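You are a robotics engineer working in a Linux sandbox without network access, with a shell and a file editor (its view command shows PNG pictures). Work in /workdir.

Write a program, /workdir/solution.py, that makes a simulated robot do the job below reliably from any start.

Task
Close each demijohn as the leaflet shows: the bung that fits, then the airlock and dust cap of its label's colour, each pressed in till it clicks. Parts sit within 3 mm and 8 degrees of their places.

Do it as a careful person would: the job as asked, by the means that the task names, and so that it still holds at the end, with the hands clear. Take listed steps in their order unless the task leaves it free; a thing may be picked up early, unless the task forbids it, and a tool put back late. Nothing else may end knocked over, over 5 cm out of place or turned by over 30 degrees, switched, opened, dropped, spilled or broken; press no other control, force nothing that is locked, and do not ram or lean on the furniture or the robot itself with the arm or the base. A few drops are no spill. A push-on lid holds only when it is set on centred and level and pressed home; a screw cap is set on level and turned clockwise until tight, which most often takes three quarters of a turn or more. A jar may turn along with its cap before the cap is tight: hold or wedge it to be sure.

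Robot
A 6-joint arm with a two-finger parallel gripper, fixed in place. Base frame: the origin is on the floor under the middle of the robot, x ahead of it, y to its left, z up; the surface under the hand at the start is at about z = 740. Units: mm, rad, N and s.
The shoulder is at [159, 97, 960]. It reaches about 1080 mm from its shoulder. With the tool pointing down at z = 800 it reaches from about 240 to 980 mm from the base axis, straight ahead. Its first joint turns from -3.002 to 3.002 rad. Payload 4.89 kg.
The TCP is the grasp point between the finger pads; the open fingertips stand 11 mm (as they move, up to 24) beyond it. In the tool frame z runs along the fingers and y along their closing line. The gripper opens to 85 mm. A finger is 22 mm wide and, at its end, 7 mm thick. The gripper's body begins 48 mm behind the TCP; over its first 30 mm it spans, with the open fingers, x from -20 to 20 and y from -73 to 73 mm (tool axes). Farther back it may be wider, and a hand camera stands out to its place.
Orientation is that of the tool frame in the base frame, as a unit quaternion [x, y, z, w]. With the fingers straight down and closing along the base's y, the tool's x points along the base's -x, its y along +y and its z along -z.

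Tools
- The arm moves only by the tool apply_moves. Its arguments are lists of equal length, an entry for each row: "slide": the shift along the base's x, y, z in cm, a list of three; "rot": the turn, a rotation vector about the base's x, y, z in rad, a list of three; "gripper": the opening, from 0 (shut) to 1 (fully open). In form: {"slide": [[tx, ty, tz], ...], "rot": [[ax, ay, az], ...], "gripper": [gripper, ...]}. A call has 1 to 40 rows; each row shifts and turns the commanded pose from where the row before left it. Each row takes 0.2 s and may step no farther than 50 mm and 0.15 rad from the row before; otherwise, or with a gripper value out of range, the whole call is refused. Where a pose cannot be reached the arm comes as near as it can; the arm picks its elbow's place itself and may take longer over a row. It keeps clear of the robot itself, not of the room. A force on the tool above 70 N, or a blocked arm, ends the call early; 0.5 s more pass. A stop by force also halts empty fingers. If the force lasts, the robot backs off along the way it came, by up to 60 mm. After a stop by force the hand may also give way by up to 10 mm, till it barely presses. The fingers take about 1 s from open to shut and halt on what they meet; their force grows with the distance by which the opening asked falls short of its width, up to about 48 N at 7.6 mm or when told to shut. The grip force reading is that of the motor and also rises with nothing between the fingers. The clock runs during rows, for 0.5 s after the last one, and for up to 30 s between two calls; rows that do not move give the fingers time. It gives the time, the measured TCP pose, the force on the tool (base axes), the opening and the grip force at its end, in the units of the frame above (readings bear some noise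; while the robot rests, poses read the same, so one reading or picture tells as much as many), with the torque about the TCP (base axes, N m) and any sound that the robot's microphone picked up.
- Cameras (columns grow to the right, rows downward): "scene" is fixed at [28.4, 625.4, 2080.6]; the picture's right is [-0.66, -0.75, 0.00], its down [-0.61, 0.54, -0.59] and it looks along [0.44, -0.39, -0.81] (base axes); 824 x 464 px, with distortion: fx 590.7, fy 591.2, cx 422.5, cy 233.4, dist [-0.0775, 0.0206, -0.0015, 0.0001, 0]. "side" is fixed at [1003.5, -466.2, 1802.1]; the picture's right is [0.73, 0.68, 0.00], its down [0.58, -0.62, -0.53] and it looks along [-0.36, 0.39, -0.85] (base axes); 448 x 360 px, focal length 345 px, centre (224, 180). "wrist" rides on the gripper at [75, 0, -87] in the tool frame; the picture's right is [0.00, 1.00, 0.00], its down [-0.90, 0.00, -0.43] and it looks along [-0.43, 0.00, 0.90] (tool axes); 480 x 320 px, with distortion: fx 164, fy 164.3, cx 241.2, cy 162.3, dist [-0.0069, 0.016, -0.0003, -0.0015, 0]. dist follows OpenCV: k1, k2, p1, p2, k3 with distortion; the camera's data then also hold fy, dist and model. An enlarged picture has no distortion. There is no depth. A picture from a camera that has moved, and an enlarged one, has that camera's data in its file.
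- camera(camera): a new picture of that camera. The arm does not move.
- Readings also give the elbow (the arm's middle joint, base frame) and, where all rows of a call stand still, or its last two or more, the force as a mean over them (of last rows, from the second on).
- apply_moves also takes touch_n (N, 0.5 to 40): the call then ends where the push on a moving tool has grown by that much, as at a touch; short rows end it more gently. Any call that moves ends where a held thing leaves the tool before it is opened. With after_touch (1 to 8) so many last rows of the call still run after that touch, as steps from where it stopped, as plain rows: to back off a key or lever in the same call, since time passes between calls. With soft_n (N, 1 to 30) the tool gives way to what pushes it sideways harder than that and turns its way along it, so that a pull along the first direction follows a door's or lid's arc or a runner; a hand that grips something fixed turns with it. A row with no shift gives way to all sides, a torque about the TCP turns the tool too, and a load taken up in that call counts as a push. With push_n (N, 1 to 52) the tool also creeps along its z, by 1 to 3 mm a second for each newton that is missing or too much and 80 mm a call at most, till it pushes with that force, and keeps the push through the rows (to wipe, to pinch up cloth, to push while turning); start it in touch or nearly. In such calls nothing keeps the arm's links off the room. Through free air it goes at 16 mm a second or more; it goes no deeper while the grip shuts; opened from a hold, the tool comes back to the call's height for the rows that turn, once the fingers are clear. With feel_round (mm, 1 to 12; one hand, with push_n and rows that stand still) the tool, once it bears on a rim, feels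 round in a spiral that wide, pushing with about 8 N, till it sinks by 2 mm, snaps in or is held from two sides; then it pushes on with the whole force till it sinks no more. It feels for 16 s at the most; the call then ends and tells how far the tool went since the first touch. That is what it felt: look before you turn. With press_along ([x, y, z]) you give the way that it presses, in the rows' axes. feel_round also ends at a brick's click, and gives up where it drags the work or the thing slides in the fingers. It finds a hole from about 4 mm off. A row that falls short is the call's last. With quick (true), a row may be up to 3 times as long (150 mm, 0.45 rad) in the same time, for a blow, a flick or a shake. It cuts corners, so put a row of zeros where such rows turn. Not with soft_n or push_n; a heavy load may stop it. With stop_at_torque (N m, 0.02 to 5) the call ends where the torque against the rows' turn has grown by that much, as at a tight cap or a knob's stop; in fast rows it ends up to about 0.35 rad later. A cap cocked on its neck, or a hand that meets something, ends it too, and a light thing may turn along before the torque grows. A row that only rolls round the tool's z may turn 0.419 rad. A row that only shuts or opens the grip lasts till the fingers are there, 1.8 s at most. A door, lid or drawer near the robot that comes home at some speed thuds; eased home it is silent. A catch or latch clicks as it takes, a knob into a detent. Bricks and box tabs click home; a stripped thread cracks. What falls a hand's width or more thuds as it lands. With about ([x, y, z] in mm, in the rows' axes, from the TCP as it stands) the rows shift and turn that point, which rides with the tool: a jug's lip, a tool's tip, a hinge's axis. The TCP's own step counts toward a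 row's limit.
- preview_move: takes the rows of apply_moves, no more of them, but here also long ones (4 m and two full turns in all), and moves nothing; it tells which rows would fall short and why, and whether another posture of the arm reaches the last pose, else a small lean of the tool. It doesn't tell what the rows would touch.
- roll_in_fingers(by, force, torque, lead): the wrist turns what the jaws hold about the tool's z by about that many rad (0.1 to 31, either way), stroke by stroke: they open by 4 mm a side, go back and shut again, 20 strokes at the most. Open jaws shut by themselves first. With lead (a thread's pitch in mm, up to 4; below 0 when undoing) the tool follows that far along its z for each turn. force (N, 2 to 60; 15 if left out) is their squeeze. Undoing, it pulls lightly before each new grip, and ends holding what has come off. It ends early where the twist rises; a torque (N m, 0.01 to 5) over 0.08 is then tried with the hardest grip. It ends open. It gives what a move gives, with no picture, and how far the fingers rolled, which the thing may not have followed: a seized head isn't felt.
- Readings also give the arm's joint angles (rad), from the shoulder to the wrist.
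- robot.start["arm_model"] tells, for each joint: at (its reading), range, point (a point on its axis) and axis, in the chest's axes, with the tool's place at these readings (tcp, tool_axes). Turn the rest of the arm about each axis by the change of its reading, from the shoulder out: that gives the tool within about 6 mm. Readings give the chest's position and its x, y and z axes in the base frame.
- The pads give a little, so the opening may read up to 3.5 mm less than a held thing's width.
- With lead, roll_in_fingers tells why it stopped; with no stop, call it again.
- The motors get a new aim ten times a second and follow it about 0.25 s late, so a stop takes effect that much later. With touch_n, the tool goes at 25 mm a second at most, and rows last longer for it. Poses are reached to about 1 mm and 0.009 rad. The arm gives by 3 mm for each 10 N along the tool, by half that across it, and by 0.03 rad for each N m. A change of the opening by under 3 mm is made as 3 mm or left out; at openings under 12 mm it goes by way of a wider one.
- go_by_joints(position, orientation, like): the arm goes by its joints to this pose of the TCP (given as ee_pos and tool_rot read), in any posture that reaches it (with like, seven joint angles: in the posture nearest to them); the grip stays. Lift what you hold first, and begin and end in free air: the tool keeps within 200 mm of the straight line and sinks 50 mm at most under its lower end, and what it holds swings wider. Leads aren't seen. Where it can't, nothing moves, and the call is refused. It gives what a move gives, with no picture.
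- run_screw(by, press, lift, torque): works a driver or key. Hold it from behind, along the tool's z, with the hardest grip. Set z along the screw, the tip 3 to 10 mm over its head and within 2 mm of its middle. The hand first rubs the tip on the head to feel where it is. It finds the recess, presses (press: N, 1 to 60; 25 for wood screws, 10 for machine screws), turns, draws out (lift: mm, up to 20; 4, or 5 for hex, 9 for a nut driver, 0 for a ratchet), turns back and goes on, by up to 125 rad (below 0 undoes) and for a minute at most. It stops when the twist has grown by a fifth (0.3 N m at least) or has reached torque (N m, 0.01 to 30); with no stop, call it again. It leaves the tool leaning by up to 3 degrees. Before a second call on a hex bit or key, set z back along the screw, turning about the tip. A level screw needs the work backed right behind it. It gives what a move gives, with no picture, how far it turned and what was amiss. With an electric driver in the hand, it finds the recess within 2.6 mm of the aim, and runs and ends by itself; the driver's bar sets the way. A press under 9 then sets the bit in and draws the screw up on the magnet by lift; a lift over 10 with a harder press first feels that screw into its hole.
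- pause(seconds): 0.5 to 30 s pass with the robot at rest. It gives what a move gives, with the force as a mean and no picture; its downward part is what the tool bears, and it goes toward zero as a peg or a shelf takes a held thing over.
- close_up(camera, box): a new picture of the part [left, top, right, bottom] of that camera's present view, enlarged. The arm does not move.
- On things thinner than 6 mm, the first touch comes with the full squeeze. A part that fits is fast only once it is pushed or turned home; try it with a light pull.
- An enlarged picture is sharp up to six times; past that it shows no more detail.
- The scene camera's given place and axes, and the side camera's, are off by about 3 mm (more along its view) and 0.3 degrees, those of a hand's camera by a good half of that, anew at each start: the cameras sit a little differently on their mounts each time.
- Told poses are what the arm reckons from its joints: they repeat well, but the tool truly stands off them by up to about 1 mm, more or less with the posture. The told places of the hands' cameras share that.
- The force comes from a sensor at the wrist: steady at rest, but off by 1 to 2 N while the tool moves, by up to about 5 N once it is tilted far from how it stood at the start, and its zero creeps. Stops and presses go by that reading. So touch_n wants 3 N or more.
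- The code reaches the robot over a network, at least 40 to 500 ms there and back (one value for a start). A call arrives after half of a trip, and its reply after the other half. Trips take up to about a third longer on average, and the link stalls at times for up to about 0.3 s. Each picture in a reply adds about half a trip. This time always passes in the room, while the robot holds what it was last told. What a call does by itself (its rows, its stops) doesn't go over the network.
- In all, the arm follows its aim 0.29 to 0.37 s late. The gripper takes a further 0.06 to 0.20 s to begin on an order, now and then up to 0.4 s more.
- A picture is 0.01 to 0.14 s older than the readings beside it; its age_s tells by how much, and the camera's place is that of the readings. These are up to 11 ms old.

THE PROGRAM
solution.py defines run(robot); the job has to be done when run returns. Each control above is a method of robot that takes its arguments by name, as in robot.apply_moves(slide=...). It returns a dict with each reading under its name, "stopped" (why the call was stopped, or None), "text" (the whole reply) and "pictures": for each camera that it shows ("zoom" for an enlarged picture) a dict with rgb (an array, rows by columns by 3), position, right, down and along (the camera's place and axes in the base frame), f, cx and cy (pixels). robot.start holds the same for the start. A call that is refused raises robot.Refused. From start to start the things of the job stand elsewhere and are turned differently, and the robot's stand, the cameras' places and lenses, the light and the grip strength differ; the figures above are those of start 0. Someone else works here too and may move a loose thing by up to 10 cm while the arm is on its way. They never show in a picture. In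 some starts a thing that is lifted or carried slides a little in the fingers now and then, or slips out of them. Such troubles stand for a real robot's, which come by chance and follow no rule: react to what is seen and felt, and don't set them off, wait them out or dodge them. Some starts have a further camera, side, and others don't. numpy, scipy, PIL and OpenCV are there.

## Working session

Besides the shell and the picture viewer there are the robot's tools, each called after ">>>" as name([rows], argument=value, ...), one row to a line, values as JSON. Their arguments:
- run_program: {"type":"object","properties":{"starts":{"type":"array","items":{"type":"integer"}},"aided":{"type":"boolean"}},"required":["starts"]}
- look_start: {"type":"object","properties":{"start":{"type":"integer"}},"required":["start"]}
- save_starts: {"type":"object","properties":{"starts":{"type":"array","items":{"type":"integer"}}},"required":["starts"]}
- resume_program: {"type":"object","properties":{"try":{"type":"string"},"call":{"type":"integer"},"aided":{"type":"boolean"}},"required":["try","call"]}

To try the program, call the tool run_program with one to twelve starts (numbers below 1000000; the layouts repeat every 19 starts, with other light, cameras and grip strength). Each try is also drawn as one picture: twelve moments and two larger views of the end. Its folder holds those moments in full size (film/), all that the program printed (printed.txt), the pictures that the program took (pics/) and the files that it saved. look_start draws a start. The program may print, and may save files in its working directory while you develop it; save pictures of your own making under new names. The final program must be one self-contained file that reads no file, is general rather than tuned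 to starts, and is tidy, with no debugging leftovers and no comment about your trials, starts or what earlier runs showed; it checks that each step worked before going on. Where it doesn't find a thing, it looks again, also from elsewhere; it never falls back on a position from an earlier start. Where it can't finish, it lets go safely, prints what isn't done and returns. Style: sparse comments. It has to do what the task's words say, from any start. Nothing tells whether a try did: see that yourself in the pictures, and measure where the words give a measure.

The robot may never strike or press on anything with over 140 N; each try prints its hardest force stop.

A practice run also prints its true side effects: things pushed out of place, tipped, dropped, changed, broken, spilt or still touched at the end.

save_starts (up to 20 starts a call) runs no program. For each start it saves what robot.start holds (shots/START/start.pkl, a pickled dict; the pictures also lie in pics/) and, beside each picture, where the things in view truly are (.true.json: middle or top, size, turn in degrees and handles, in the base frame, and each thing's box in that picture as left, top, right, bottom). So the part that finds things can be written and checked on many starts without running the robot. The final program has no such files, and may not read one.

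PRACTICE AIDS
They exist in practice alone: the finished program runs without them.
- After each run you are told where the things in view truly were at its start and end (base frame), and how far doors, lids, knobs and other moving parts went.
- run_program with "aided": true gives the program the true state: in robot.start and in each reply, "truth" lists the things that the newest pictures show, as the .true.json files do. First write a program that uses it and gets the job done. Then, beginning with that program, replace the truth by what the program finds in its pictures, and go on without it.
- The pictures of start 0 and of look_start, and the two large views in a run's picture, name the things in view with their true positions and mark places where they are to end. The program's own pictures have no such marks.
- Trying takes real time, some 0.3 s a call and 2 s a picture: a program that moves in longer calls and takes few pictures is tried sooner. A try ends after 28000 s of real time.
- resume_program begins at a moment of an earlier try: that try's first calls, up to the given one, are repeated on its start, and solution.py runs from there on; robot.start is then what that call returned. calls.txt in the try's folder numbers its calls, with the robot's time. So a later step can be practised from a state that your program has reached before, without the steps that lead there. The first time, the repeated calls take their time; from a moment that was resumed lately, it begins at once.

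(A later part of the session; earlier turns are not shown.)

```bash
cd /workdir; grep -v "HEARD snap\|pressed\|top at" runs/009_start16/log.txt | cut -c1-220
```

```text
[8 p3 t23.3] calibrated [-2.2 -2.1 -0. ] table 738.9 crate [694.5   0.4 738.9] pitch [125.1 124.8]
[8 p3 t23.3] necks [array([ 692.9, -126.9,  935.6]), array([692.6,  -1.7, 935.9]), array([696.8,   2.7, 933. ]), array([696.3, 127.3, 935.1])] [18.3, 20.9, 23.700000000000003]
[11 p5 t29.7] accept rubber bung e0.58 f0.99 s0.01 [644.5 449.8 754.4] [0. 0. 1.] ERR [-1.5 -0.2 -0.6] 0.0deg
[12 p6 t29.7] accept silicone bung e0.31 f0.99 s0.40 [256.8 209.8 753.6] [ 0.4 -0.9  0. ] ERR [-306.2  210.8   -1.4] 89.8deg
[13 p7 t29.7] reject blue airlock e0.18 f0.94 s0.01 [488.3 277.7 774.1] [ 0.  0. -1.] ERR [-140.7  659.7   18.1] 90.0deg
[13 p7 t29.7] accept blue dust cap e0.60 f0.91 s0.00 [484.  277.3 747.1] [0. 0. 1.] ERR [-1.   0.3  0.1] 0.0deg
[16 p9 t41.6] reject cork bung e0.25 f0.95 s0.68 [752.4 107.9 756.1] [ 1.   0.1 -0.2] ERR [-74.6 140.9   1.1] 103.9deg
[17 p10 t41.6] accept cork bung e0.30 f0.93 s0.98 [759.5 164.6 755.8] [ 1.  -0.  -0.1] ERR [-67.5 197.6   0.8] 98.6deg
[18 p11 t41.6] accept yellow airlock e0.39 f0.88 s0.00 [861.1 117.1 774.1] [ 0.  0. -1.] ERR [352.1 388.1  18.1] 90.0deg
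[18 p11 t41.6] accept yellow dust cap e0.54 f0.88 s0.00 [864.  113.1 745.7] [0. 0. 1.] ERR [ 1.   1.1 -1.3] 0.0deg
[23 p14 t58.8] reject red airlock e0.43 f0.49 s0.00 [ 518.1 -167.3  754.3] [ 0.3 -0.9  0. ] ERR [ 1.1 -0.3 -1.7] 0.1deg
[24 p15 t58.8] reject red airlock e0.18 f0.75 s0.01 [579.5 117.1 774. ] [ 0.  0. -1.] ERR [ 62.5 284.1  18. ] 90.0deg
[24 p15 t58.8] reject red dust cap e0.25 f0.56 s0.09 [ 527.2 -184.9  757.4] [0.8 0.6 0. ] ERR [ -52.8 -308.9   10.4] 90.0deg
[24 p15 t58.8] accept red dust cap e0.62 f0.87 s0.00 [580.7 124.  746.5] [0. 0. 1.] ERR [ 0.7  0.  -0.5] 0.0deg
[27 p17 t74.3] reject red airlock e0.45 f0.47 s0.00 [ 518.  -168.5  754.2] [ 0.3 -0.9  0. ] ERR [ 1.  -1.5 -1.8] 0.4deg
[28 p18 t74.3] accept blue airlock e0.48 f0.88 s0.00 [ 630.1 -383.   754.7] [ 0.8 -0.6  0. ] ERR [ 1.1 -1.  -1.3] 0.4deg
[32 p21 t84.5] survey ['blue', 'yellow', 'red'] block (array([ 666.2, -310.8,  738.9]), array([-1.,  0.,  0.])) leaflet (array([923.8, 372.6, 738.9]), array([-0.,  1.,  0.])) missing ['red airlock']
[34 p22 t95.2] bare [ 374.5 -439.6  738.9] True
[39 p22 t105.8] calibrated [-2.2 -2.1  2. ] table 740.9 crate [694.6   0.4 740.9] pitch [125.1 124.8]
[39 p22 t105.8] fetching cork bung
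>> cork bung: the cork bung can't be grasped where it lies
[39 p22 t105.8] SEARCH cork bung [759.5 164.6 757.8]
[43 p24 t116.1] accept cork bung e0.44 f0.94 s0.95 [827.2 -32.2 755.6] [0. 0. 1.] ERR [0.2 0.8 0.6] 0.0deg
[47 p25 t134.2] accept cork bung e0.44 f0.95 s1.00 [826.8 -33.  755.3] [0. 0. 1.] ERR [-0.2  0.   0.3] 0.0deg
[51 p25 t143.0] picked cork bung straight False hold [ 0.4  0.  18.3] [-0. -0. -1.] gap 33.5 21.1
[51 p25 t143.0] put down cork bung
[53 p26 t151.0] hold cork bung ['e0.33 f0.95 s1.00', 'e0.44 f0.95 s1.00', 'e0.20 f0.96 s0.84', 'e0.44 f0.94 s0.98', 'e0.22 f1.00 s0.75', 'e0.14 f0.94 s0.92'] moved [ 1.5  0.4 -0.7] turned 2.5 gap 33.5 20.9 ERR [1.6 0.  0
[57 p26 t160.6] SEARCH red airlock None
[63 p30 t167.0] accept red airlock e0.42 f0.60 s0.00 [ 517.6 -167.2  756.2] [ 0.3 -0.9  0. ] ERR [ 0.6 -0.2  0.2] 0.2deg
[66 p31 t178.2] reject silicone bung e0.11 f0.05 s0.01 [255.9 210.7 755.4] [ 0.2 -1.  -0.1] ERR [-307.1  211.7    0.4] 95.0deg
[66 p31 t178.2] SEARCH silicone bung [256.8 209.8 755.5]
[74 p36 t189.1] accept silicone bung e0.72 f0.87 s0.00 [563.1  -0.6 756.8] [0. 0. 1.] ERR [0.1 0.4 1.8] 0.0deg
[77 p37 t198.1] accept silicone bung e0.53 f0.87 s0.00 [561.2   0.2 756.8] [0. 0. 1.] ERR [-1.8  1.2  1.8] 0.0deg
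[81 p37 t207.0] picked silicone bung straight True hold [ 1.5 -0.  19.4] [-0.2  0.  -1. ] gap 26.5 13.1
[83 p38 t212.6] hold silicone bung ['e0.27 f0.79 s0.01', 'e0.31 f0.78 s0.00', 'e0.31 f0.83 s0.00', 'e0.31 f0.81 s0.00', 'e0.25 f0.73 s0.00', 'e0.21 f0.79 s0.09'] moved [-1.  -0.1  2.7] turned 1.0 gap 26.5 12.8 ERR [0.3 0
[84 p39 t212.6] mouth off [-0.2  0.6  0.1]
[84 p39 t212.6] mouth e0.37 f0.86 s0.01 
[87 p39 t222.2] depth silicone bung 12.7 [-1.4  0.3 11.7]
[94 p39 t236.2] touch top [0.7 0.3 1.9] [ 0.1 -0.4  1.9]
[105 p40 t257.0] accept rubber bung e0.48 f0.97 s0.00 [644.3 450.3 756.8] [0. 0. 1.] ERR [-1.7  0.3  1.8] 0.0deg
[109 p40 t265.6] picked rubber bung straight True hold [-0.1  0.  18.2] [-0.  0. -1.] gap 36.7 14.0
[111 p41 t270.8] hold rubber bung ['e0.30 f0.97 s0.01', 'e0.37 f0.98 s0.02', 'e0.37 f0.98 s0.00', 'e0.37 f1.00 s0.00', 'e0.26 f0.96 s0.02', 'e0.14 f0.97 s0.09'] moved [-0.2  0.7  1.7] turned 1.8 gap 36.7 14.3 ERR [-1.3  
[112 p42 t270.8] mouth off [0.3 0.7 0.1]
[112 p42 t270.8] mouth e0.45 f0.71 s0.00 
[115 p42 t278.6] depth rubber bung 3.8 [-0.1  0.   1. ]
[118 p43 t283.5] hold rubber bung ['e0.43 f0.98 s0.01', 'e0.47 f1.00 s0.03', 'e0.47 f1.00 s0.01', 'e0.47 f0.98 s0.02', 'e0.15 f0.96 s0.04', 'e0.17 f0.98 s0.06'] moved [ 0.4 -0.6 -1.3] turned 0.9 gap 39.7 25.9 ERR [-2.1  
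[119 p44 t283.5] mouth off [0.2 0.4 0.1]
[119 p44 t283.5] mouth e0.43 f0.73 s0.00 
[122 p44 t291.5] depth rubber bung 2.5 [-0.2 -0.3  1.2]
[125 p45 t296.4] hold rubber bung ['e0.48 f0.98 s0.01', 'e0.49 f0.99 s0.03'] moved [-0.   0.3  0. ] turned 0.0 gap 39.7 26.0 ERR [-2.1  0.6  1.6] 1.6deg
[126 p46 t296.4] mouth off [ 0.4  0.6 -0. ]
[126 p46 t296.4] mouth e0.43 f0.79 s0.00 
[129 p46 t303.2] depth rubber bung 0.4 [-0.1 -0.3  1.5]
[132 p47 t308.1] hold rubber bung ['e0.46 f0.98 s0.01', 'e0.47 f0.99 s0.01'] moved [ 0.  -0.1 -0.2] turned 0.0 gap 39.7 25.9 ERR [-2.1  0.6  1.4] 1.8deg
[133 p48 t308.1] mouth off [0.2 0.7 0.2]
[133 p48 t308.1] mouth e0.43 f0.72 s0.00 
[136 p48 t316.2] depth rubber bung 11.4 [ 0.8 -0.1  1.5]
[142 p48 t327.9] touch top [-0.7 -0.5  1.9] [ 0.7 -0.5  1.8]
[152 p49 t348.4] accept cork bung e0.35 f0.95 s1.00 [ 372.8 -439.5  755.4] [0. 0. 1.] ERR [-0.2 -0.5  0.4] 0.0deg
[156 p49 t357.2] picked cork bung straight True hold [ 0.5  0.  18.7] [ 0. -0. -1.] gap 34.3 22.8
[158 p50 t364.0] hold cork bung ['e0.29 f0.99 s1.00', 'e0.41 f0.98 s1.00', 'e0.19 f0.98 s1.00', 'e0.16 f0.99 s1.00', 'e0.13 f1.00 s0.96', 'e0.03 f0.97 s1.00'] moved [ 1.5  0.6 -0.5] turned 2.1 gap 34.3 22.7 ERR [-1.9  1.
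[160 p51 t368.9] hold cork bung ['e0.43 f0.98 s1.00', 'e0.42 f0.98 s1.00', 'e0.29 f0.99 s1.00', 'e0.09 f0.97 s1.00', 'e0.13 f0.99 s0.99', 'e0.10 f0.97 s1.00'] moved [-0.3 -0.1 -0.3] turned 0.0 gap 34.3 23.1 ERR [-1.5  1.
[161 p52 t368.9] mouth off [-0.1  0.3  0.4]
[161 p52 t368.9] mouth e0.43 f0.70 s0.00 
[167 p52 t381.8] depth cork bung 10.3 [ 0.5 -0.4  1.8]
[173 p52 t393.5] touch top [0.2 0.6 2. ] [ 0.3 -0.1  1.6]
[182 p52 t410.7] TRUE MOVE blue airlock [629.0, -382.0, 756.0] [680.0, -394.0, 756.0] 90
[182 p53 t410.7] reject blue airlock e0.14 f0.09 s0.03 [ 629.7 -379.2  757.1] [ 0.9 -0.5  0. ] ERR [-50.3  14.8   1.1] 1.9deg
[182 p53 t410.7] accept blue airlock e0.45 f0.93 s0.00 [ 679.7 -393.   757. ] [ 0.9 -0.5  0. ] ERR [-0.3  1.   1. ] 0.1deg
[184 p54 t416.1] accept blue airlock e0.57 f0.84 s0.00 [ 679.9 -393.3  756.5] [ 0.9 -0.5  0. ] ERR [-0.1  0.7  0.5] 0.3deg
[188 p54 t424.7] picked blue airlock straight True hold [14.  -0.  19.6] [-0.9  0.  -0.4] gap 31.3 48.7
[190 p55 t431.0] hold blue airlock ['e0.42 f0.97 s0.00', 'e0.42 f0.93 s0.00', 'e0.42 f0.96 s0.00', 'e0.42 f0.98 s0.00', 'e0.29 f0.99 s0.02', 'e0.41 f0.94 s0.01'] moved [-0.9  0.   0.3] turned 0.0 gap 31.3 48.8 ERR [0.5 1
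[191 p56 t431.0] mouth off [-1.6  1.   1.7]
[191 p56 t431.0] mouth e0.50 f0.93 s0.47 ERR [-1.7  1.5  1.5] 0.0deg
[196 p56 t441.2] depth blue airlock 2.2 [-1.5  1.9 -0.6]
[199 p57 t446.1] hold blue airlock ['e0.42 f0.94 s0.01', 'e0.42 f0.97 s0.01', 'e0.42 f0.97 s0.00', 'e0.43 f0.95 s0.00', 'e0.28 f0.94 s0.03', 'e0.38 f0.97 s0.01'] moved [-0.3  0.1  0. ] turned 0.0 gap 31.3 49.1 ERR [0.8 0
[200 p58 t446.1] mouth off [-1.3  1.   1.8]
[200 p58 t446.1] mouth e0.46 f0.92 s0.57 ERR [-1.4  1.5  1.7] 0.0deg
[203 p58 t455.1] depth blue airlock 19.3 [3.  0.8 8.7]
[212 p59 t476.0] reject red airlock e0.48 f0.50 s0.00 [ 516.9 -166.3  755.7] [ 0.3 -0.9  0. ] ERR [-0.1  0.7 -0.3] 0.3deg
[212 p59 t476.0] reject red airlock e0.48 f0.48 s0.00 [ 516.8 -166.2  755.6] [ 0.3 -0.9  0. ] ERR [-0.2  0.8 -0.4] 0.3deg
[212 p59 t476.0] SEARCH red airlock [ 517.6 -167.2  756.2]
[216 p61 t484.4] accept red airlock e0.40 f0.56 s0.00 [ 517.5 -166.8  756.7] [ 0.3 -0.9  0. ] ERR [0.5 0.2 0.7] 0.2deg
[219 p62 t492.8] reject red airlock e0.43 f0.46 s0.00 [ 517.  -166.6  756. ] [ 0.3 -0.9  0. ] ERR [-0.   0.4 -0. ] 0.3deg
[219 p62 t492.8] reject red airlock e0.43 f0.50 s0.00 [ 517.  -166.6  755.8] [ 0.3 -0.9  0. ] ERR [-0.   0.4 -0.2] 0.3deg
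[219 p62 t492.8] SEARCH red airlock [ 517.5 -166.8  756.7]
[223 p64 t501.5] accept red airlock e0.40 f0.65 s0.00 [ 517.4 -166.6  756.6] [ 0.3 -0.9  0. ] ERR [0.4 0.4 0.6] 0.2deg
[226 p65 t510.5] accept red airlock e0.47 f0.60 s0.00 [ 517.1 -166.3  755.9] [ 0.3 -0.9  0. ] ERR [ 0.1  0.7 -0.1] 0.2deg
[230 p65 t519.4] picked red airlock straight True hold [13.3 -0.  21.5] [-0.9  0.  -0.5] gap 32.1 48.5
[232 p66 t528.6] hold red airlock ['e0.42 f0.86 s0.00', 'e0.42 f0.89 s0.00', 'e0.42 f0.85 s0.00', 'e0.42 f0.95 s0.00', 'e0.29 f0.89 s0.01', 'e0.24 f0.92 s0.01'] moved [-1.3  0.9  0.1] turned 0.1 gap 32.1 48.8 ERR [0.8 0.
[233 p67 t528.6] mouth off [-0.6  0.9  1.6]
[233 p67 t528.6] mouth e0.53 f0.98 s0.00 ERR [-1.5  1.2  1.4] 0.0deg
[236 p67 t537.9] depth red airlock 19.3 [1.6 4.7 9.4]
[245 p68 t556.4] accept yellow airlock e0.27 f0.83 s0.00 [856.7 121.8 775.3] [ 0.  0. -1.] ERR [347.7 392.8  19.3] 90.0deg
[247 p69 t560.4] accept yellow airlock e0.28 f0.83 s0.00 [857.5 120.7 775. ] [ 0.  0. -1.] ERR [348.5 391.7  19. ] 90.0deg
>> yellow airlock: the fingers did not get hold of the yellow airlock
[254 p70 t580.6] reject yellow airlock e0.07 f0.53 s0.01 [864.1 114.7 774.9] [ 0.  0. -1.] ERR [355.1 385.7  18.9] 90.0deg
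[254 p70 t580.6] SEARCH yellow airlock [857.5 120.7 775. ]
[262 p75 t593.5] accept yellow airlock e0.49 f0.94 s0.00 [ 509.9 -271.8  756.3] [-0.9  0.4  0. ] ERR [ 0.9 -0.8  0.3] 0.6deg
[266 p76 t610.5] accept yellow airlock e0.57 f0.92 s0.00 [ 510.1 -271.6  756.1] [-0.9  0.4  0. ] ERR [ 1.1 -0.6  0.1] 0.7deg
[270 p76 t619.3] picked yellow airlock straight True hold [13.5 -0.  22.7] [-0.9 -0.  -0.5] gap 32.1 49.3
[273 p77 t630.6] hold yellow airlock ['e0.43 f0.81 s0.00', 'e0.43 f0.91 s0.01', 'e0.43 f0.92 s0.01', 'e0.43 f0.88 s0.00', 'e0.31 f0.93 s0.02', 'e0.29 f0.91 s0.02'] moved [-0.9  0.2  0.4] turned 0.0 gap 32.1 49.0 ERR [1.1
[274 p78 t630.6] mouth off [-0.3  0.8  1.3]
[274 p78 t630.6] mouth e0.45 f0.99 s0.21 ERR [-0.7  1.3  1.2] 0.0deg
[277 p78 t640.0] depth yellow airlock 19.2 [ 0.7  3.6 10.6]
[286 p79 t657.6] accept blue dust cap e0.61 f0.87 s0.00 [483.1 277.9 749.1] [0. 0. 1.] ERR [-1.9  0.9  2.1] 0.0deg
[290 p79 t666.6] picked blue dust cap straight True hold [ 0.7 -0.  17.1] [ 0. -0. -1.] gap 38.1 27.3
[292 p80 t674.2] hold blue dust cap ['e0.55 f0.97 s0.01', 'e0.59 f0.96 s0.00'] moved [-0.1 -0.2  1. ] turned 0.0 gap 38.1 27.5 ERR [-0.7  0.7  1. ] 0.6deg
[293 p81 t674.2] mouth off [-0.1  0.  -0.1]
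[293 p81 t674.2] mouth e0.70 f0.59 s0.00 ERR [-0.2  0.5 -0.3] 0.0deg
[297 p81 t682.8] depth blue dust cap 5.8 [-1.5  0.9 13.2]
[303 p81 t694.6] touch top [ 0.2 -0.2  2.1] [-0.4  0.1  2.1]
[310 p82 t709.3] accept red dust cap e0.57 f0.88 s0.00 [579.1 125.3 748.7] [0. 0. 1.] ERR [-0.9  1.3  1.7] 0.0deg
[314 p82 t718.0] picked red dust cap straight True hold [ 0.9  0.  20.6] [-0.3 -0.  -1. ] gap 38.1 28.1
[316 p83 t724.0] hold red dust cap ['e0.51 f0.93 s0.00', 'e0.51 f0.93 s0.00'] moved [0.1 0.4 0.2] turned 0.0 gap 38.1 27.7 ERR [-1.7  1.1  2. ] 0.3deg
[317 p84 t724.0] mouth off [ 1.3  0.7 -0.5]
[317 p84 t724.0] mouth e0.53 f0.64 s0.00 ERR [ 0.4  1.  -0.6] 0.0deg
[320 p84 t731.3] depth red dust cap 5.3 [-6.2  0.  13.7]
[326 p84 t744.4] touch top [ 0.1 -0.1  2.2] [0.2 0.  2.1]
[335 p85 t759.9] accept yellow dust cap e0.54 f0.96 s0.00 [862.9 113.6 748.8] [0. 0. 1.] ERR [-0.1  1.6  1.8] 0.0deg
[339 p85 t768.8] picked yellow dust cap straight True hold [-1.  -0.  20.6] [ 0.3  0.  -1. ] gap 37.5 25.2
[341 p86 t773.4] hold yellow dust cap ['e0.52 f0.95 s0.00', 'e0.55 f0.97 s0.01'] moved [ 0.2 -0.1  0.5] turned 0.0 gap 37.5 25.3 ERR [-0.8  0.8  1.9] 0.1deg
[342 p87 t773.4] mouth off [-0.3  0.2 -0. ]
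[342 p87 t773.4] mouth e0.73 f0.78 s0.02 ERR [-0.7  0.7 -0.2] 0.0deg
[345 p87 t780.7] depth yellow dust cap 5.9 [0.7 0.1 2.2]
[351 p87 t793.9] touch top [-0.1 -0.3  2.3] [0.1 0.3 2.5]
>> all three demijohns are closed
>> calls 358 pics 88 cpu 106
```

```bash
cd /workdir; ls; ls dev runs; wc -l dev/*.py solution.py; cat dev/build.sh
```

```text
dev
my
pics
runs
shots
solution.py
start0
dev:
a_geom.py
b_arm.py
build.sh
c_room.py
d_vision.py
e1.py
e2.py
e3.py
e_job.py
frames.pkl
m1.py
m2.py
mont.py
old_e_job.py
old_z_aided.py
show.py
t3.py
t_col.py
t_common.py
t_f1.py
t_n1.py
t_n2.py
t_over.py
t_over2.py
t_plan.py
t_plan2.py
t_plan3.py
t_v1.py
t_v2.py
t_v3.py
t_v4.py
t_v5.py
x_lib.py
z_aided.py
z_spy.py

runs:
002_start15
003_start16
004_start16
005_start16
006_start14
006_start16
008_start14
008_start16
009_start14
009_start16
   181 dev/a_geom.py
   152 dev/b_arm.py
   227 dev/c_room.py
   296 dev/d_vision.py
    19 dev/e1.py
    39 dev/e2.py
    62 dev/e3.py
   506 dev/e_job.py
    10 dev/m1.py
    46 dev/m2.py
    13 dev/mont.py
   247 dev/old_e_job.py
    88 dev/old_z_aided.py
    17 dev/show.py
    12 dev/t3.py
     9 dev/t_col.py
    43 dev/t_common.py
    14 dev/t_f1.py
    10 dev/t_n1.py
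    24 dev/t_n2.py
    17 dev/t_over.py
    27 dev/t_over2.py
    35 dev/t_plan.py
    12 dev/t_plan2.py
    13 dev/t_plan3.py
    12 dev/t_v1.py
     7 dev/t_v2.py
    15 dev/t_v3.py
    28 dev/t_v4.py
     9 dev/t_v5.py
    55 dev/x_lib.py
    88 dev/z_aided.py
    77 dev/z_spy.py
  1439 solution.py
  3849 total
#!/bin/bash
cd /workdir/dev
if [ "$1" = final ]; then cat a_geom.py b_arm.py c_room.py d_vision.py e_job.py | grep -v 'self\.log(' > ../solution.py
else cat a_geom.py b_arm.py c_room.py d_vision.py e_job.py z_spy.py > ../solution.py; fi
python3 -c "import ast;ast.parse(open('/workdir/solution.py').read())"; wc -l ../solution.py
```

```bash
cd /workdir; cat dev/a_geom.py dev/b_arm.py
```

```text
"""Close three demijohns: first the bungs, then the airlocks, then the dust caps.

Lengths are in mm. Every part is a solid of revolution; its pose is its middle and its axis,
which points from the end that goes in first to the top.
"""
import contextlib
import itertools
from dataclasses import dataclass, field

import cv2
import numpy as np
from scipy import ndimage
from scipy.spatial.transform import Rotation

RANDOM = np.random.default_rng(0)
UP = np.array([0.0, 0.0, 1.0])
TOOL_DOWN = np.diag([-1.0, 1.0, -1.0])
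FULL_GAP = 85.0
FINGER_HALF_WIDTH = 11.0
FINGER_THICKNESS = 7.0
STIFFNESS = 2.5         # of the arm along the tool, in N/mm
TABLE_Z = 740.0
NECK_HEIGHT = 196.0
NECK_PITCH = 125.0
BODY_RADIUS = 55.5
LABEL_BELOW_RIM = 96.0
CRATE_HALF = np.array([195.0, 70.0])
CRATE_HEIGHT = 78.0
CRATE_END_HEIGHT = 93.0
BLOCK_HALF = np.array([100.0, 30.0])
BLOCK_HEIGHT = 24.0
BLOCK_PITCH = 70.0
LEAFLET_SIZE = np.array([424.0, 305.0])
LEAFLET_LEAN = np.radians(29.5)
STACK_HEIGHTS = {"bung": 14.0, "airlock": 64.0, "cap": 69.0}    # over the rim, in the order of fitting
COLOURS = {  # hue in degrees, saturation, least value
    "wood": ((24, 46), (0.3, 0.76), 0.22),
    "green": ((85, 170), (0.24, 1), 0.15),
    "glass": ((50, 170), (0.1, 0.7), 0.1),
    "red": ((-15, 8), (0.55, 1), 0.15),
    "yellow": ((41, 60), (0.68, 1), 0.3),
    "blue": ((200, 250), (0.3, 1), 0.15),
    "orange": ((8, 24), (0.68, 1), 0.2),
    "white": ((0, 360), (0, 0.22), 0.45),
    "tan": ((26, 44), (0.35, 0.8), 0.2),
}


class Trouble(Exception):
    """A step did not work; the caller may try it again."""


class Lost(Trouble):
    """A part is nowhere to be seen."""


class Shape:
    """A solid of revolution, given by its cross-section as (station along the axis, radius) corners."""

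    CELL = 0.25

    def __init__(self, corners, colour):
        self.corners, self.colour = np.array(corners, float), colour
        self.half, self.radius = np.abs(self.corners).max(0)
        self.size = np.hypot(self.half, self.radius)
        self.section = np.zeros((2 * int(self.half / self.CELL) + 9, int(self.radius / self.CELL) + 5), np.uint8)
        cv2.fillPoly(self.section, [self.cells(*self.corners.T)[::-1].T.copy()], 1)
        self.core = cv2.erode(self.section, np.ones((5, 5)))

    def cells(self, station, radius):
        rows, columns = self.section.shape
        return np.array([np.clip(station / self.CELL + rows / 2, 0, rows - 1),
                         np.clip(radius / self.CELL + 0.5, 0, columns - 1)], np.int32)

    def covers(self, points, axis, section):
        """Which points, given from the middle, lie in the solid."""
        station = points @ axis
        radius = np.sqrt(np.maximum((points * points).sum(-1) - station ** 2, 0))
        return section[tuple(self.cells(station, radius))] > 0

    def edges(self, axis, eye):
        """Points on the rims and the outline that an eye sees, with their directions; all from the middle."""
        first, second = across(axis)
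        bearing, off_axis = np.arctan2(eye @ second, eye @ first), np.hypot(eye @ first, eye @ second)
        points, tangents = [], []

        def spoke(angle):
            return np.multiply.outer(np.cos(angle), first) + np.multiply.outer(np.sin(angle), second)

        for (s, r), (next_s, next_r) in zip(self.corners, np.roll(self.corners, -1, 0)):
            angles = np.linspace(0, 2 * np.pi, int(14 * np.sqrt(r)), endpoint=False)
            points.append(s * axis + r * spoke(angles))
            tangents.append(spoke(angles + np.pi / 2))
            if next_s - s > 3:
                cosine = (r + (next_r - r) / (next_s - s) * (eye @ axis - s)) / max(off_axis, 1e-6)
                for angle in bearing + np.array([-1, 1]) * np.arccos(cosine) if abs(cosine) < 1 else ():
                    a, b = s * axis + r * spoke(angle), next_s * axis + next_r * spoke(angle)
                    points.append(np.linspace(a, b, int((next_s - s) / 1.2) + 2)[1:-1])
                    tangents.append(np.tile(unit(b - a), (len(points[-1]), 1)))
        points, tangents = np.vstack(points), np.vstack(tangents)
        sight = points[:, None] + np.geomspace(0.8, 2 * self.size, 30)[:, None] * unit(eye - points)[:, None]
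        seen = ~self.covers(sight, axis, self.core).any(1)
        return points[seen], tangents[seen]


@dataclass(eq=False)
class Part:
    name: str
    kind: str
    shape: Shape
    grip_at: float      # station where the pads take it
    bare_to: float      # the fingers have to stay above this station while it goes in
    sinks: float        # how far its lower end goes below the rim that takes it
    centre: np.ndarray = None
    axis: np.ndarray = None
    last_seen: np.ndarray = None
    shunned: list = field(default_factory=list)     # hand orientations with which a grasp failed
    clicks_before: int = 0
    inserted: bool = False
    home: bool = False

    def __post_init__(self):
        self.half, self.radius, self.colour = self.shape.half, self.shape.radius, self.shape.colour


def make_parts():
    parts = []
    for name, colour, head, plug in (("rubber", "orange", 19.75, 15.8), ("cork", "tan", 17.25, 13.0),
                                     ("silicone", "white", 14.5, 10.5)):
        corners = ((-15, 4.5), (-15, plug - 1.5), (-12, plug), (1, plug), (1, head), (15, head), (15, 6), (12, 4.5))
        parts.append(Part(f"{name} bung", "bung", Shape(corners, colour), 8, -5, 16))
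    for colour in ("red", "yellow", "blue"):
        corners = ((-35, 0), (-35, 3), (-33, 3.8), (-15, 3.8), (-15, 9.5), (-7, 16), (35, 16), (35, 14.8), (34.9, 0))
        parts.append(Part(f"{colour} airlock", "airlock", Shape(corners, colour), 15, -10, 20))
        corners = ((-7, 16.5), (-7, 18.75), (6, 18.75), (7, 17.75), (7, 0), (2, 0), (2, 16.5))
        parts.append(Part(f"{colour} dust cap", "cap", Shape(corners, colour), 3, -30, 9))
    return parts


def make_lips():
    """The rims of the three necks, the widest first."""
    return [Shape(((-2.5, bore), (-2.5, bore + 7.4), (0, bore + 6.1), (0, bore + 2)), "lip") for bore in (16.3, 13.5, 10.9)]


def unit(v):
    v = np.asarray(v, float)
    return v / np.maximum(np.linalg.norm(v, axis=-1, keepdims=True), 1e-9)


def turn(vector):
    return Rotation.from_rotvec(vector).as_matrix()


def heading(angle):
    angle = np.asarray(angle, float)
    return np.stack([np.cos(angle), np.sin(angle), 0 * angle], -1)


def across(axis):
    """Two unit vectors square to the axis; the first one is level."""
    first = unit(np.cross(UP, axis)) if abs(axis[2]) < 0.999 else np.array([1.0, 0.0, 0.0])
    second = unit(np.cross(axis, first))
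    return np.cross(second, axis), second


def swing(a, b):
    """The smallest turn that takes direction a to direction b."""
    return Rotation.align_vectors([b], [a])[0].as_matrix()


def grid(middle, half, cell):
    """Points of a level square round a middle."""
    steps = np.arange(-half, half + cell / 2, cell)
    return middle + np.stack(np.meshgrid(steps, steps, [0.0], indexing="ij"), -1)[:, :, 0]


def tip_depth(gap):
    """How far the fingertips stand beyond the TCP at this opening."""
    return np.sqrt(57.0 ** 2 - (gap / 2 - 5.5) ** 2) - 32.7


class Kinematics:
    """Closed-form model of the arm, in the posture that it starts in (elbow up)."""

    def __init__(self, start):
        model = start["arm_model"]
        point = np.array(model["point"], float)
        side, wrist_axis, tool_axis = (np.array(model["axis"][i]) for i in (1, 5, 6))

        def in_plane(v):
            return np.linalg.norm(v - (v @ side) * side)

        self.base = point[0] + start["chest position"]
        self.upper = in_plane(point[3] - point[1])
        self.fore = in_plane(point[4] - point[3])
        self.offsets = [(point[i] - point[0]) @ side for i in (1, 4, 5)]
        self.wrist = abs((point[6] - point[5]) @ wrist_axis)
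        self.hand = (np.array(model["tcp"]) - point[5]) @ tool_axis
        self.limits = np.delete(np.array(model["range"], float), 2, axis=0) + [0.06, -0.06]
        self.limits[2, 0] = 0.18
        self.limits[4] = [0.4, np.pi - 0.4]

    def inverse(self, p, R):
        """Joint angles for tool poses, and how far inside the limits they are (negative: out of reach)."""
        x, z = R[..., 0], R[..., 2]
        w = p - self.base - self.hand * z
        reach = np.maximum(np.hypot(w[..., 0], w[..., 1]), self.offsets[2] + 1)
        q1 = np.arctan2(w[..., 1], w[..., 0]) - np.arcsin(self.offsets[2] / reach)
        out, side = heading(q1), heading(q1 + np.pi / 2)
        q5 = np.arccos(np.clip((z * side).sum(-1), -1, 1))
        pitch = np.arctan2(-(z * out).sum(-1), -z[..., 2])
        link = np.cos(pitch)[..., None] * out - np.sin(pitch)[..., None] * UP
        q6 = np.arctan2((R[..., 1] * link).sum(-1), -(x * link).sum(-1))
        w = w - self.wrist * link
        r, h = (w * out).sum(-1), w[..., 2]
        bend = (r * r + h * h - self.upper ** 2 - self.fore ** 2) / (2 * self.upper * self.fore)
        q3 = np.arccos(np.clip(bend, -1, 1))
        q2 = np.arctan2(r, h) - np.arctan2(self.fore * np.sin(q3), self.upper + self.fore * np.cos(q3))
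        q = np.stack(np.broadcast_arrays(q1, q2, q3, q2 + q3 - pitch, q5, q6), -1)
        return q, np.minimum(q - self.limits[:, 0], self.limits[:, 1] - q).min(-1)

    def forward(self, q):
        """Tool poses, and the ends of the forearm and of the wrist's links."""
        q1, q2, q3, q4, q5, q6 = (q[..., i, None] for i in range(6))
        out, side = heading(q[..., 0]), heading(q[..., 0] + np.pi / 2)

        def leaning(angle):
            return np.sin(angle) * out + np.cos(angle) * UP

        elbow = self.base + self.upper * leaning(q2) + self.offsets[1] * side
        wrist1 = elbow + self.fore * leaning(q2 + q3)
        wrist2 = wrist1 + (self.offsets[2] - self.offsets[1]) * side
        link = leaning(q2 + q3 - q4 + np.pi / 2)
        z = side * np.cos(q5) - leaning(q2 + q3 - q4) * np.sin(q5)
        x = -link * np.cos(q6) - np.cross(z, link) * np.sin(q6)
        wrist3 = wrist2 + self.wrist * link
        links = ((elbow, wrist1, 22), (wrist1 - 22 * side, wrist2, 7), (wrist2 - 22 * link, wrist3, 6))
        return wrist3 + self.hand * z, np.stack([x, np.cross(z, x), z], -1), links

    def balls(self, q, gap, load=()):
        """The arm, the hand and its load as balls: their middles and radii."""
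        p, R, links = self.forward(q)
        tip = tip_depth(gap)
        hand = [(0, 0, -z, 41) for z in np.linspace(108, self.hand + 22, 7)]
        hand += [(0, 0, -72, 24), (80, 0, -99, 24), (55, 0, -120, 15), (-38, 0, -105, 27), (-38, 0, -130, 27), *load]
        for s in (-1, 1):
            hand += [(x, s * (gap / 2 + 3.5), tip - z, 5.5) for x in (-6.5, 6.5) for z in (4, 14, 24)]
            hand += [(0, s * (gap / 2 + 10), tip - 36, 14), (0, s * (gap * 0.4 + 20), tip - 58, 21),
                     (0, s * 46, -80, 24)]
        hand = np.array(hand, float)
        middles = [p[..., None, :] + hand[:, :3] @ np.swapaxes(R, -1, -2)]
        for a, b, count in links:
            middles.append(a[..., None, :] + np.linspace(0, 1, count)[:, None] * (b - a)[..., None, :])
        middles = np.concatenate(middles, -2)
        return middles, np.r_[hand[:, 3], np.full(middles.shape[-2] - len(hand), 40.0)]


class Arm:
    """Moves the robot and keeps its latest readings."""

    def __init__(self, robot, kinematics):
        self.robot, self.model = robot, kinematics
        self.opening = FULL_GAP
        self.clicks = 0
        self.note(robot.start)

    def note(self, reply):
        self.p = np.array(reply["ee_pos"], float)
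        self.R = Rotation.from_quat(reply["tool_rot"]).as_matrix()
        self.force = np.array(reply.get("mean force", reply["force"]), float)
        self.gap, self.squeeze = reply["finger_gap"], reply["finger_force"]
        self.stopped = reply["stopped"]
        self.clicks += any(word in str(reply.get("heard", "")) for word in ("snap", "click"))

    @property
    def joints(self):
        return self.model.inverse(self.p, self.R)[0]

    def rows(self, slides, turns, rest=2, **options):
        slides = np.vstack([slides, np.zeros((rest, 3))]) / 10
        turns = np.vstack([turns, np.zeros((rest, 3))])
        for i in range(0, len(slides), 40):
            chunk = slides[i:i + 40].tolist()
            self.note(self.robot.apply_moves(slide=chunk, rot=turns[i:i + 40].tolist(),
                                             gripper=[self.opening / FULL_GAP] * len(chunk), **options))
            if self.stopped:
                return False
        return True

    def follow(self, waypoints):
        """Go through joint waypoints, easing in and out at each."""
        path = [waypoints[0][None]]
        for a, b in zip(waypoints, waypoints[1:]):
            p, R, _ = self.model.forward(np.linspace(a, b, 20))
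            angle = (Rotation.from_matrix(R[1:]) * Rotation.from_matrix(R[:-1]).inv()).magnitude()
            longest = max(np.linalg.norm(np.diff(p, axis=0), axis=1).max() / 42, angle.max() / 0.13) * 19
            if longest > 0.005:
                count = int(longest) + 3
                speed = np.minimum(1, np.minimum(np.arange(count) + 1, count - np.arange(count)) / 2.5)
                speed = np.r_[speed, np.ones(1) * 0.4]
                path.append(a + (np.cumsum(speed) / speed.sum())[:, None] * (b - a))
        p, R, _ = self.model.forward(np.vstack(path))
        if len(p) < 2:
            return
        R = Rotation.from_matrix(R)
        if not self.rows(np.diff(p, axis=0), (R[1:] * R[:-1].inv()).as_rotvec()):
            raise Trouble(f"the move was stopped ({self.stopped})")
        if np.linalg.norm(self.p - p[-1]) > 8:
            raise Trouble("the arm fell short of its aim")

    def line(self, p, R=None, step=20, **options):
        """Go straight to a pose; False if something stopped the move."""
        spin = Rotation.from_matrix((self.R if R is None else R) @ self.R.T).as_rotvec()
        count = int(max(np.linalg.norm(p - self.p) / step, np.linalg.norm(spin) / 0.08)) + 1
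        return self.rows(np.tile((p - self.p) / count, (count, 1)), np.tile(spin / count, (count, 1)), **options)

    def reach(self, p, R=None, within=1.5):
        """Go straight to a pose and correct till the hand is that near."""
        for _ in range(4):
            if not self.line(p, R):
                raise Trouble(f"the move was stopped ({self.stopped})")
            if np.linalg.norm(self.p - p) < within:
                return
            R = None
        if np.linalg.norm(self.p - p) > 5:
            raise Trouble("the arm fell short of its aim")

    def fingers(self, opening):
        if opening != self.opening:
            self.opening = opening
            self.rows(np.zeros((1, 3)), np.zeros((1, 3)))
```

```bash
cd /workdir; cat dev/c_room.py
```

```text
@dataclass(eq=False)
class Demijohn:
    rim: np.ndarray     # middle of the neck's top
    lip: Shape = None
    colour: str = ""
    fitted: list = field(default_factory=list)
    stack: float = 0.0  # height of what has been put on it


def to_box(points, centre, along, half, height):
    """Distance to a box that stands on the table."""
    d = points - centre
    flat = np.stack([d @ along, d @ np.cross(UP, along)], -1)
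    out = np.concatenate([np.abs(flat) - half, d[..., 2:] - height], -1)
    return np.linalg.norm(np.maximum(out, 0), axis=-1) + np.minimum(out.max(-1), 0)


def to_cylinder(points, centre, axis, radius, half):
    d = points - centre
    station = d @ axis
    out = np.stack([np.sqrt(np.maximum((d * d).sum(-1) - station ** 2, 0)) - radius, np.abs(station) - half], -1)
    return np.linalg.norm(np.maximum(out, 0), axis=-1) + np.minimum(out.max(-1), 0)


def to_leaflet(points, foot, along):
    """Distance to the wedge that the leaflet and its stand fill."""
    d = points - foot
    back = d @ np.cross(along, UP)
    depth, height = LEAFLET_SIZE[1] * np.sin(LEAFLET_LEAN), LEAFLET_SIZE[1] * np.cos(LEAFLET_LEAN)
    side = np.max([d[..., 2] * np.sin(LEAFLET_LEAN) - back * np.cos(LEAFLET_LEAN), d[..., 2] - height, back - depth - 20], 0)
    out = np.stack([np.abs(d @ along) - LEAFLET_SIZE[0] / 2, side], -1)
    return np.linalg.norm(np.maximum(out, 0), axis=-1) + np.minimum(out.max(-1), 0)


class Room:
    """What is known to stand on the table."""

    CELL = 10.0
    HALF = 900.0

    def __init__(self, parts):
        self.parts = parts
        self.table = TABLE_Z
        self.jars = []
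        self.crate = None       # middle on the table, long direction
        self.block = None
        self.leaflet = None
        self.to_unknown = None  # maps round the crate: distance to other tall things, and to the table's edge
        self.to_edge = None

    def on_map(self, image, points):
        cells = ((points - self.crate[0])[..., :2] + self.HALF) / self.CELL
        return ndimage.map_coordinates(image, np.moveaxis(cells, -1, 0), order=1, mode="nearest")

    @property
    def back(self):
        """The level direction across the crate that leads away from the robot."""
        back = np.cross(self.crate[1], UP)
        return back * np.sign(back @ self.crate[0])

    def chart(self, views):
        """Map the bare table; what hides it from all views is taken for a tall thing or a wall."""
        floor = grid(self.crate[0], self.HALF, self.CELL)
        seen = np.any([view.shows(view.project(floor)) for view in views], 0)
        wood = np.any([ndimage.binary_opening(view.sample(view.mask("wood"), floor) > 0.5, iterations=2) for view in views], 0)
        self.to_unknown = None
        bare = ndimage.binary_closing(wood | (self.distance(floor, loose=False) < 30), np.ones((7, 7)))
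        regions = ndimage.label(bare)[0]
        bare = regions == regions[len(floor) // 2, len(floor) // 2]
        unknown = seen & ~bare & (ndimage.binary_fill_holes(bare) | ((floor - self.crate[0]) @ self.back > 0))
        self.to_edge = ndimage.distance_transform_edt(bare) * self.CELL
        self.to_unknown = ndimage.distance_transform_edt(~unknown) * self.CELL - 10 if unknown.any() else None

    def hides(self, eye, point):
        """Whether a fixed thing is in the line of sight."""
        return self.distance(np.linspace(point, eye, 120), loose=False).min() < 0

    def distance(self, points, skip=None, loose=True):
        """Distance from points to the nearest thing, the table's top left aside."""
        best = np.full(points.shape[:-1], 300.0)
        if self.to_unknown is not None:
            best = np.minimum(best, np.hypot(self.on_map(self.to_unknown, points), np.maximum(points[..., 2] - self.table - 300, 0)))
        if self.leaflet is not None:
            best = np.minimum(best, to_leaflet(points, *self.leaflet) - 3)
        if self.crate is not None:
            middle, along = self.crate
            best = np.minimum(best, to_box(points, middle, along, CRATE_HALF, CRATE_HEIGHT))
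            for end in middle + np.outer([-1, 1], along) * (CRATE_HALF[0] - 6):
                best = np.minimum(best, to_box(points, end, along, (6, CRATE_HALF[1]), CRATE_END_HEIGHT))
        if self.block is not None and loose:
            best = np.minimum(best, to_box(points, *self.block, BLOCK_HALF, BLOCK_HEIGHT))
        for jar in self.jars:
            r = np.linalg.norm((points - jar.rim)[..., :2], axis=-1)
            z = points[..., 2] - jar.rim[2]
            best = np.minimum(best, np.maximum(np.maximum(r - 57, z + 20), (r + z - 5) * 0.707))
            if jar is not skip:
                best = np.minimum(best, to_cylinder(points, jar.rim + (jar.stack / 2 - 15) * UP, UP, 22, jar.stack / 2 + 15))
        for part in self.parts if loose else ():
            if part is not skip and part.centre is not None and not part.home:
                best = np.minimum(best, to_cylinder(points, part.centre, part.axis, part.radius, part.half))
        return best

    def clearance(self, balls, skip=None):
        """Smallest distance from the balls to anything; fingertips and load may come down to the table."""
        middles, radii = balls
        gaps = self.distance(middles, skip) - radii
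        over = np.where(radii > 20, middles[..., 2] - radii - self.table, np.inf)
        return np.minimum(gaps, over).min(-1)


@dataclass
class Hold:
    """A part's pose in the tool frame, and the opening with which the fingers pass it."""
    centre: np.ndarray
    axis: np.ndarray
    gap: float

    def balls(self, part):
        stations = np.linspace(-1, 1, 5) * max(part.half - 8, 0)
        return [(*(self.centre + s * self.axis), min(part.radius + 1, 20)) for s in stations]


class Planner:
    """Chooses grasps, hand poses and paths that are in reach and clear of things."""

    def __init__(self, kinematics, room):
        self.arm, self.room = kinematics, room

    def rate(self, p, R, offsets, gap, skip=None):
        """Joints, clearance and reach margin of poses, the worst over some offsets from each."""
        q, margin = self.arm.inverse(p[:, None] + offsets, R[:, None])
        margin = margin.min(1)
        clear = np.full(len(p), -1.0)
        usable = margin > 0
        if usable.any():
            clear[usable] = self.room.clearance(self.arm.balls(q[usable], gap), skip).min(1)
        return q[:, 0], clear, margin

    @staticmethod
    def penalty(clear, margin):
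        cost = 12 / np.maximum(clear, 0.1) + 3 * np.maximum(0.25 - margin, 0)
        return np.where((clear > 3) & (margin > 0), cost, np.inf)

    def tips_clear(self, p, R, gap):
        corner = FINGER_HALF_WIDTH * abs(R[2, 0]) + (gap / 2 + FINGER_THICKNESS) * abs(R[2, 1])
        return p[2] + tip_depth(gap - 14) * R[2, 2] - corner > self.room.table - 1

    def grasps(self, part, shun=()):
        """Ways to take the part, best first: (cost, position, orientation, hold). Shuns orientations that failed."""
        gap = 2 * part.radius + 14
        closed_tip = tip_depth(2 * part.radius)
        first, second = across(part.axis)
        upright = abs(part.axis[2]) > 0.7
        rolls = np.arange(0, 360, 10) if upright else -90 * np.sign(second[2]) + np.arange(-30, 31, 6)
        roll, slant, flip = (a.reshape(-1, 1) for a in np.meshgrid(np.radians(rolls), np.radians(np.arange(0, 181, 5)), (1, -1)))
        side = np.cos(roll) * first + np.sin(roll) * second
        z = np.sin(slant) * side - np.cos(slant) * part.axis
        y = flip * np.cross(part.axis, side)
        R = np.stack([np.cross(y, z), y, z], -1)
        R, slant = R[z[:, 2] < -0.65], slant[z[:, 2] < -0.65, 0]
        rise = np.abs(R[:, 2])
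        grip = part.centre + (part.grip_at if part.axis[2] > -0.7 else 0) * part.axis
        low = grip[2] - FINGER_HALF_WIDTH * rise[:, 0] - (gap / 2 + FINGER_THICKNESS) * rise[:, 1]
        beyond = np.minimum((low - self.room.table - 2.5) / rise[:, 2], 15)
        beyond = np.minimum(beyond, (part.grip_at - part.bare_to - FINGER_HALF_WIDTH * np.sin(slant)) / np.maximum(np.cos(slant), 0.01))
        cost = np.arccos(np.minimum(rise[:, 2], 1)) * (1.5 if upright else 0.3) + 4 * rise[:, 1] + 0.1 * np.maximum(7 - beyond, 0)
        for failed in shun:
            cost = cost + 3 * np.maximum(np.einsum("nij,ij->n", R, failed) - 2.6, 0) / 0.4
        p = grip + (beyond - closed_tip)[:, None] * R[:, :, 2]
        p, R, cost = p[beyond > 2.5], R[beyond > 2.5], cost[beyond > 2.5]
        offsets = -np.array([0, 25, 55])[None, :, None] * R[:, None, :, 2]
        q, clear, margin = self.rate(p, R, offsets, gap, part)
        cost = cost + self.penalty(clear, margin) + 0.1 * np.abs(q[:, 5])
        return [(cost[i], p[i], R[i], Hold(R[i].T @ (part.centre - p[i]), R[i].T @ part.axis, gap))
                for i in np.argsort(cost) if np.isfinite(cost[i])]

    def puts(self, hold, centre, axes, skip=None, near=None, lift=35):
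        """The best hand pose that brings the held part to this place, along one of the axes: (cost, p, R)."""
        spins = np.radians(np.arange(0, 360, 10))
        R = np.concatenate([turn(spins[:, None] * axis) @ swing(hold.axis, axis) for axis in axes])
        p = centre - R @ hold.centre
        offsets = np.stack([0 * p, 0 * p + lift * UP, -45 * R[:, :, 2]], 1)
        q, clear, margin = self.rate(p, R, offsets, hold.gap, skip)
        cost = self.penalty(clear, margin) + 0.3 * np.abs(q[:, 4] - np.pi / 2) + 0.1 * np.abs(q[:, 5])
        if near is not None:
            cost = cost + 0.15 * np.abs(q - near).max(1)
        best = np.argmin(cost)
        return cost[best], p[best], R[best]

    def route(self, start, goal, gap, load=(), skip=None):
        """Joint waypoints from start to goal, over what is in the way."""
        def leg(a, b):
            steps = int(np.abs(b - a).max() / 0.025) + 2
            return self.room.clearance(self.arm.balls(np.linspace(a, b, steps), gap, load), skip)

        def exits(q):
            p, R, _ = self.arm.forward(q)
            inward = -unit((p - self.arm.base) * [1, 1, 0])
            own = leg(q, q)[0]
            found = [([q], 0.0, np.inf)]
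            for back, rise in itertools.product((0, 70), (50, 110, 170, 240, 320)):
                for pull in (0, 50, 110, 180):
                    way = np.array([p - back * R[:, 2], p - back * R[:, 2] + rise * UP + pull * inward])
                    joints, margin = self.arm.inverse(way, R)
                    if margin.min() > -0.02:
                        chain = [q, *joints] if back else [q, joints[1]]
                        clear = min(leg(a, b).min() for a, b in zip(chain, chain[1:]))
                        if clear > min(own - 3, 12):
                            found.append((chain, back + rise + pull, clear))
                            break
            return found, own

        (outs, own_start), (ins, own_goal) = exits(start), exits(goal)
        best, best_clear = None, 4.0
        for (out, *_), (into, *_) in sorted(itertools.product(outs, ins), key=lambda pair: pair[0][1] + pair[1][1]):
            clear = leg(out[-1], into[-1])
            ramp = 5.0 * np.arange(len(clear))
            wanted = np.minimum(30, np.minimum(own_start - 2 + ramp, own_goal - 2 + ramp[::-1]))
            if (clear >= wanted).all():
                return out + into[::-1]
            if clear.min() > best_clear:
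                best, best_clear = out + into[::-1], clear.min()
        if best is None:
            raise Trouble("there is no clear way for the arm")
        return best
```

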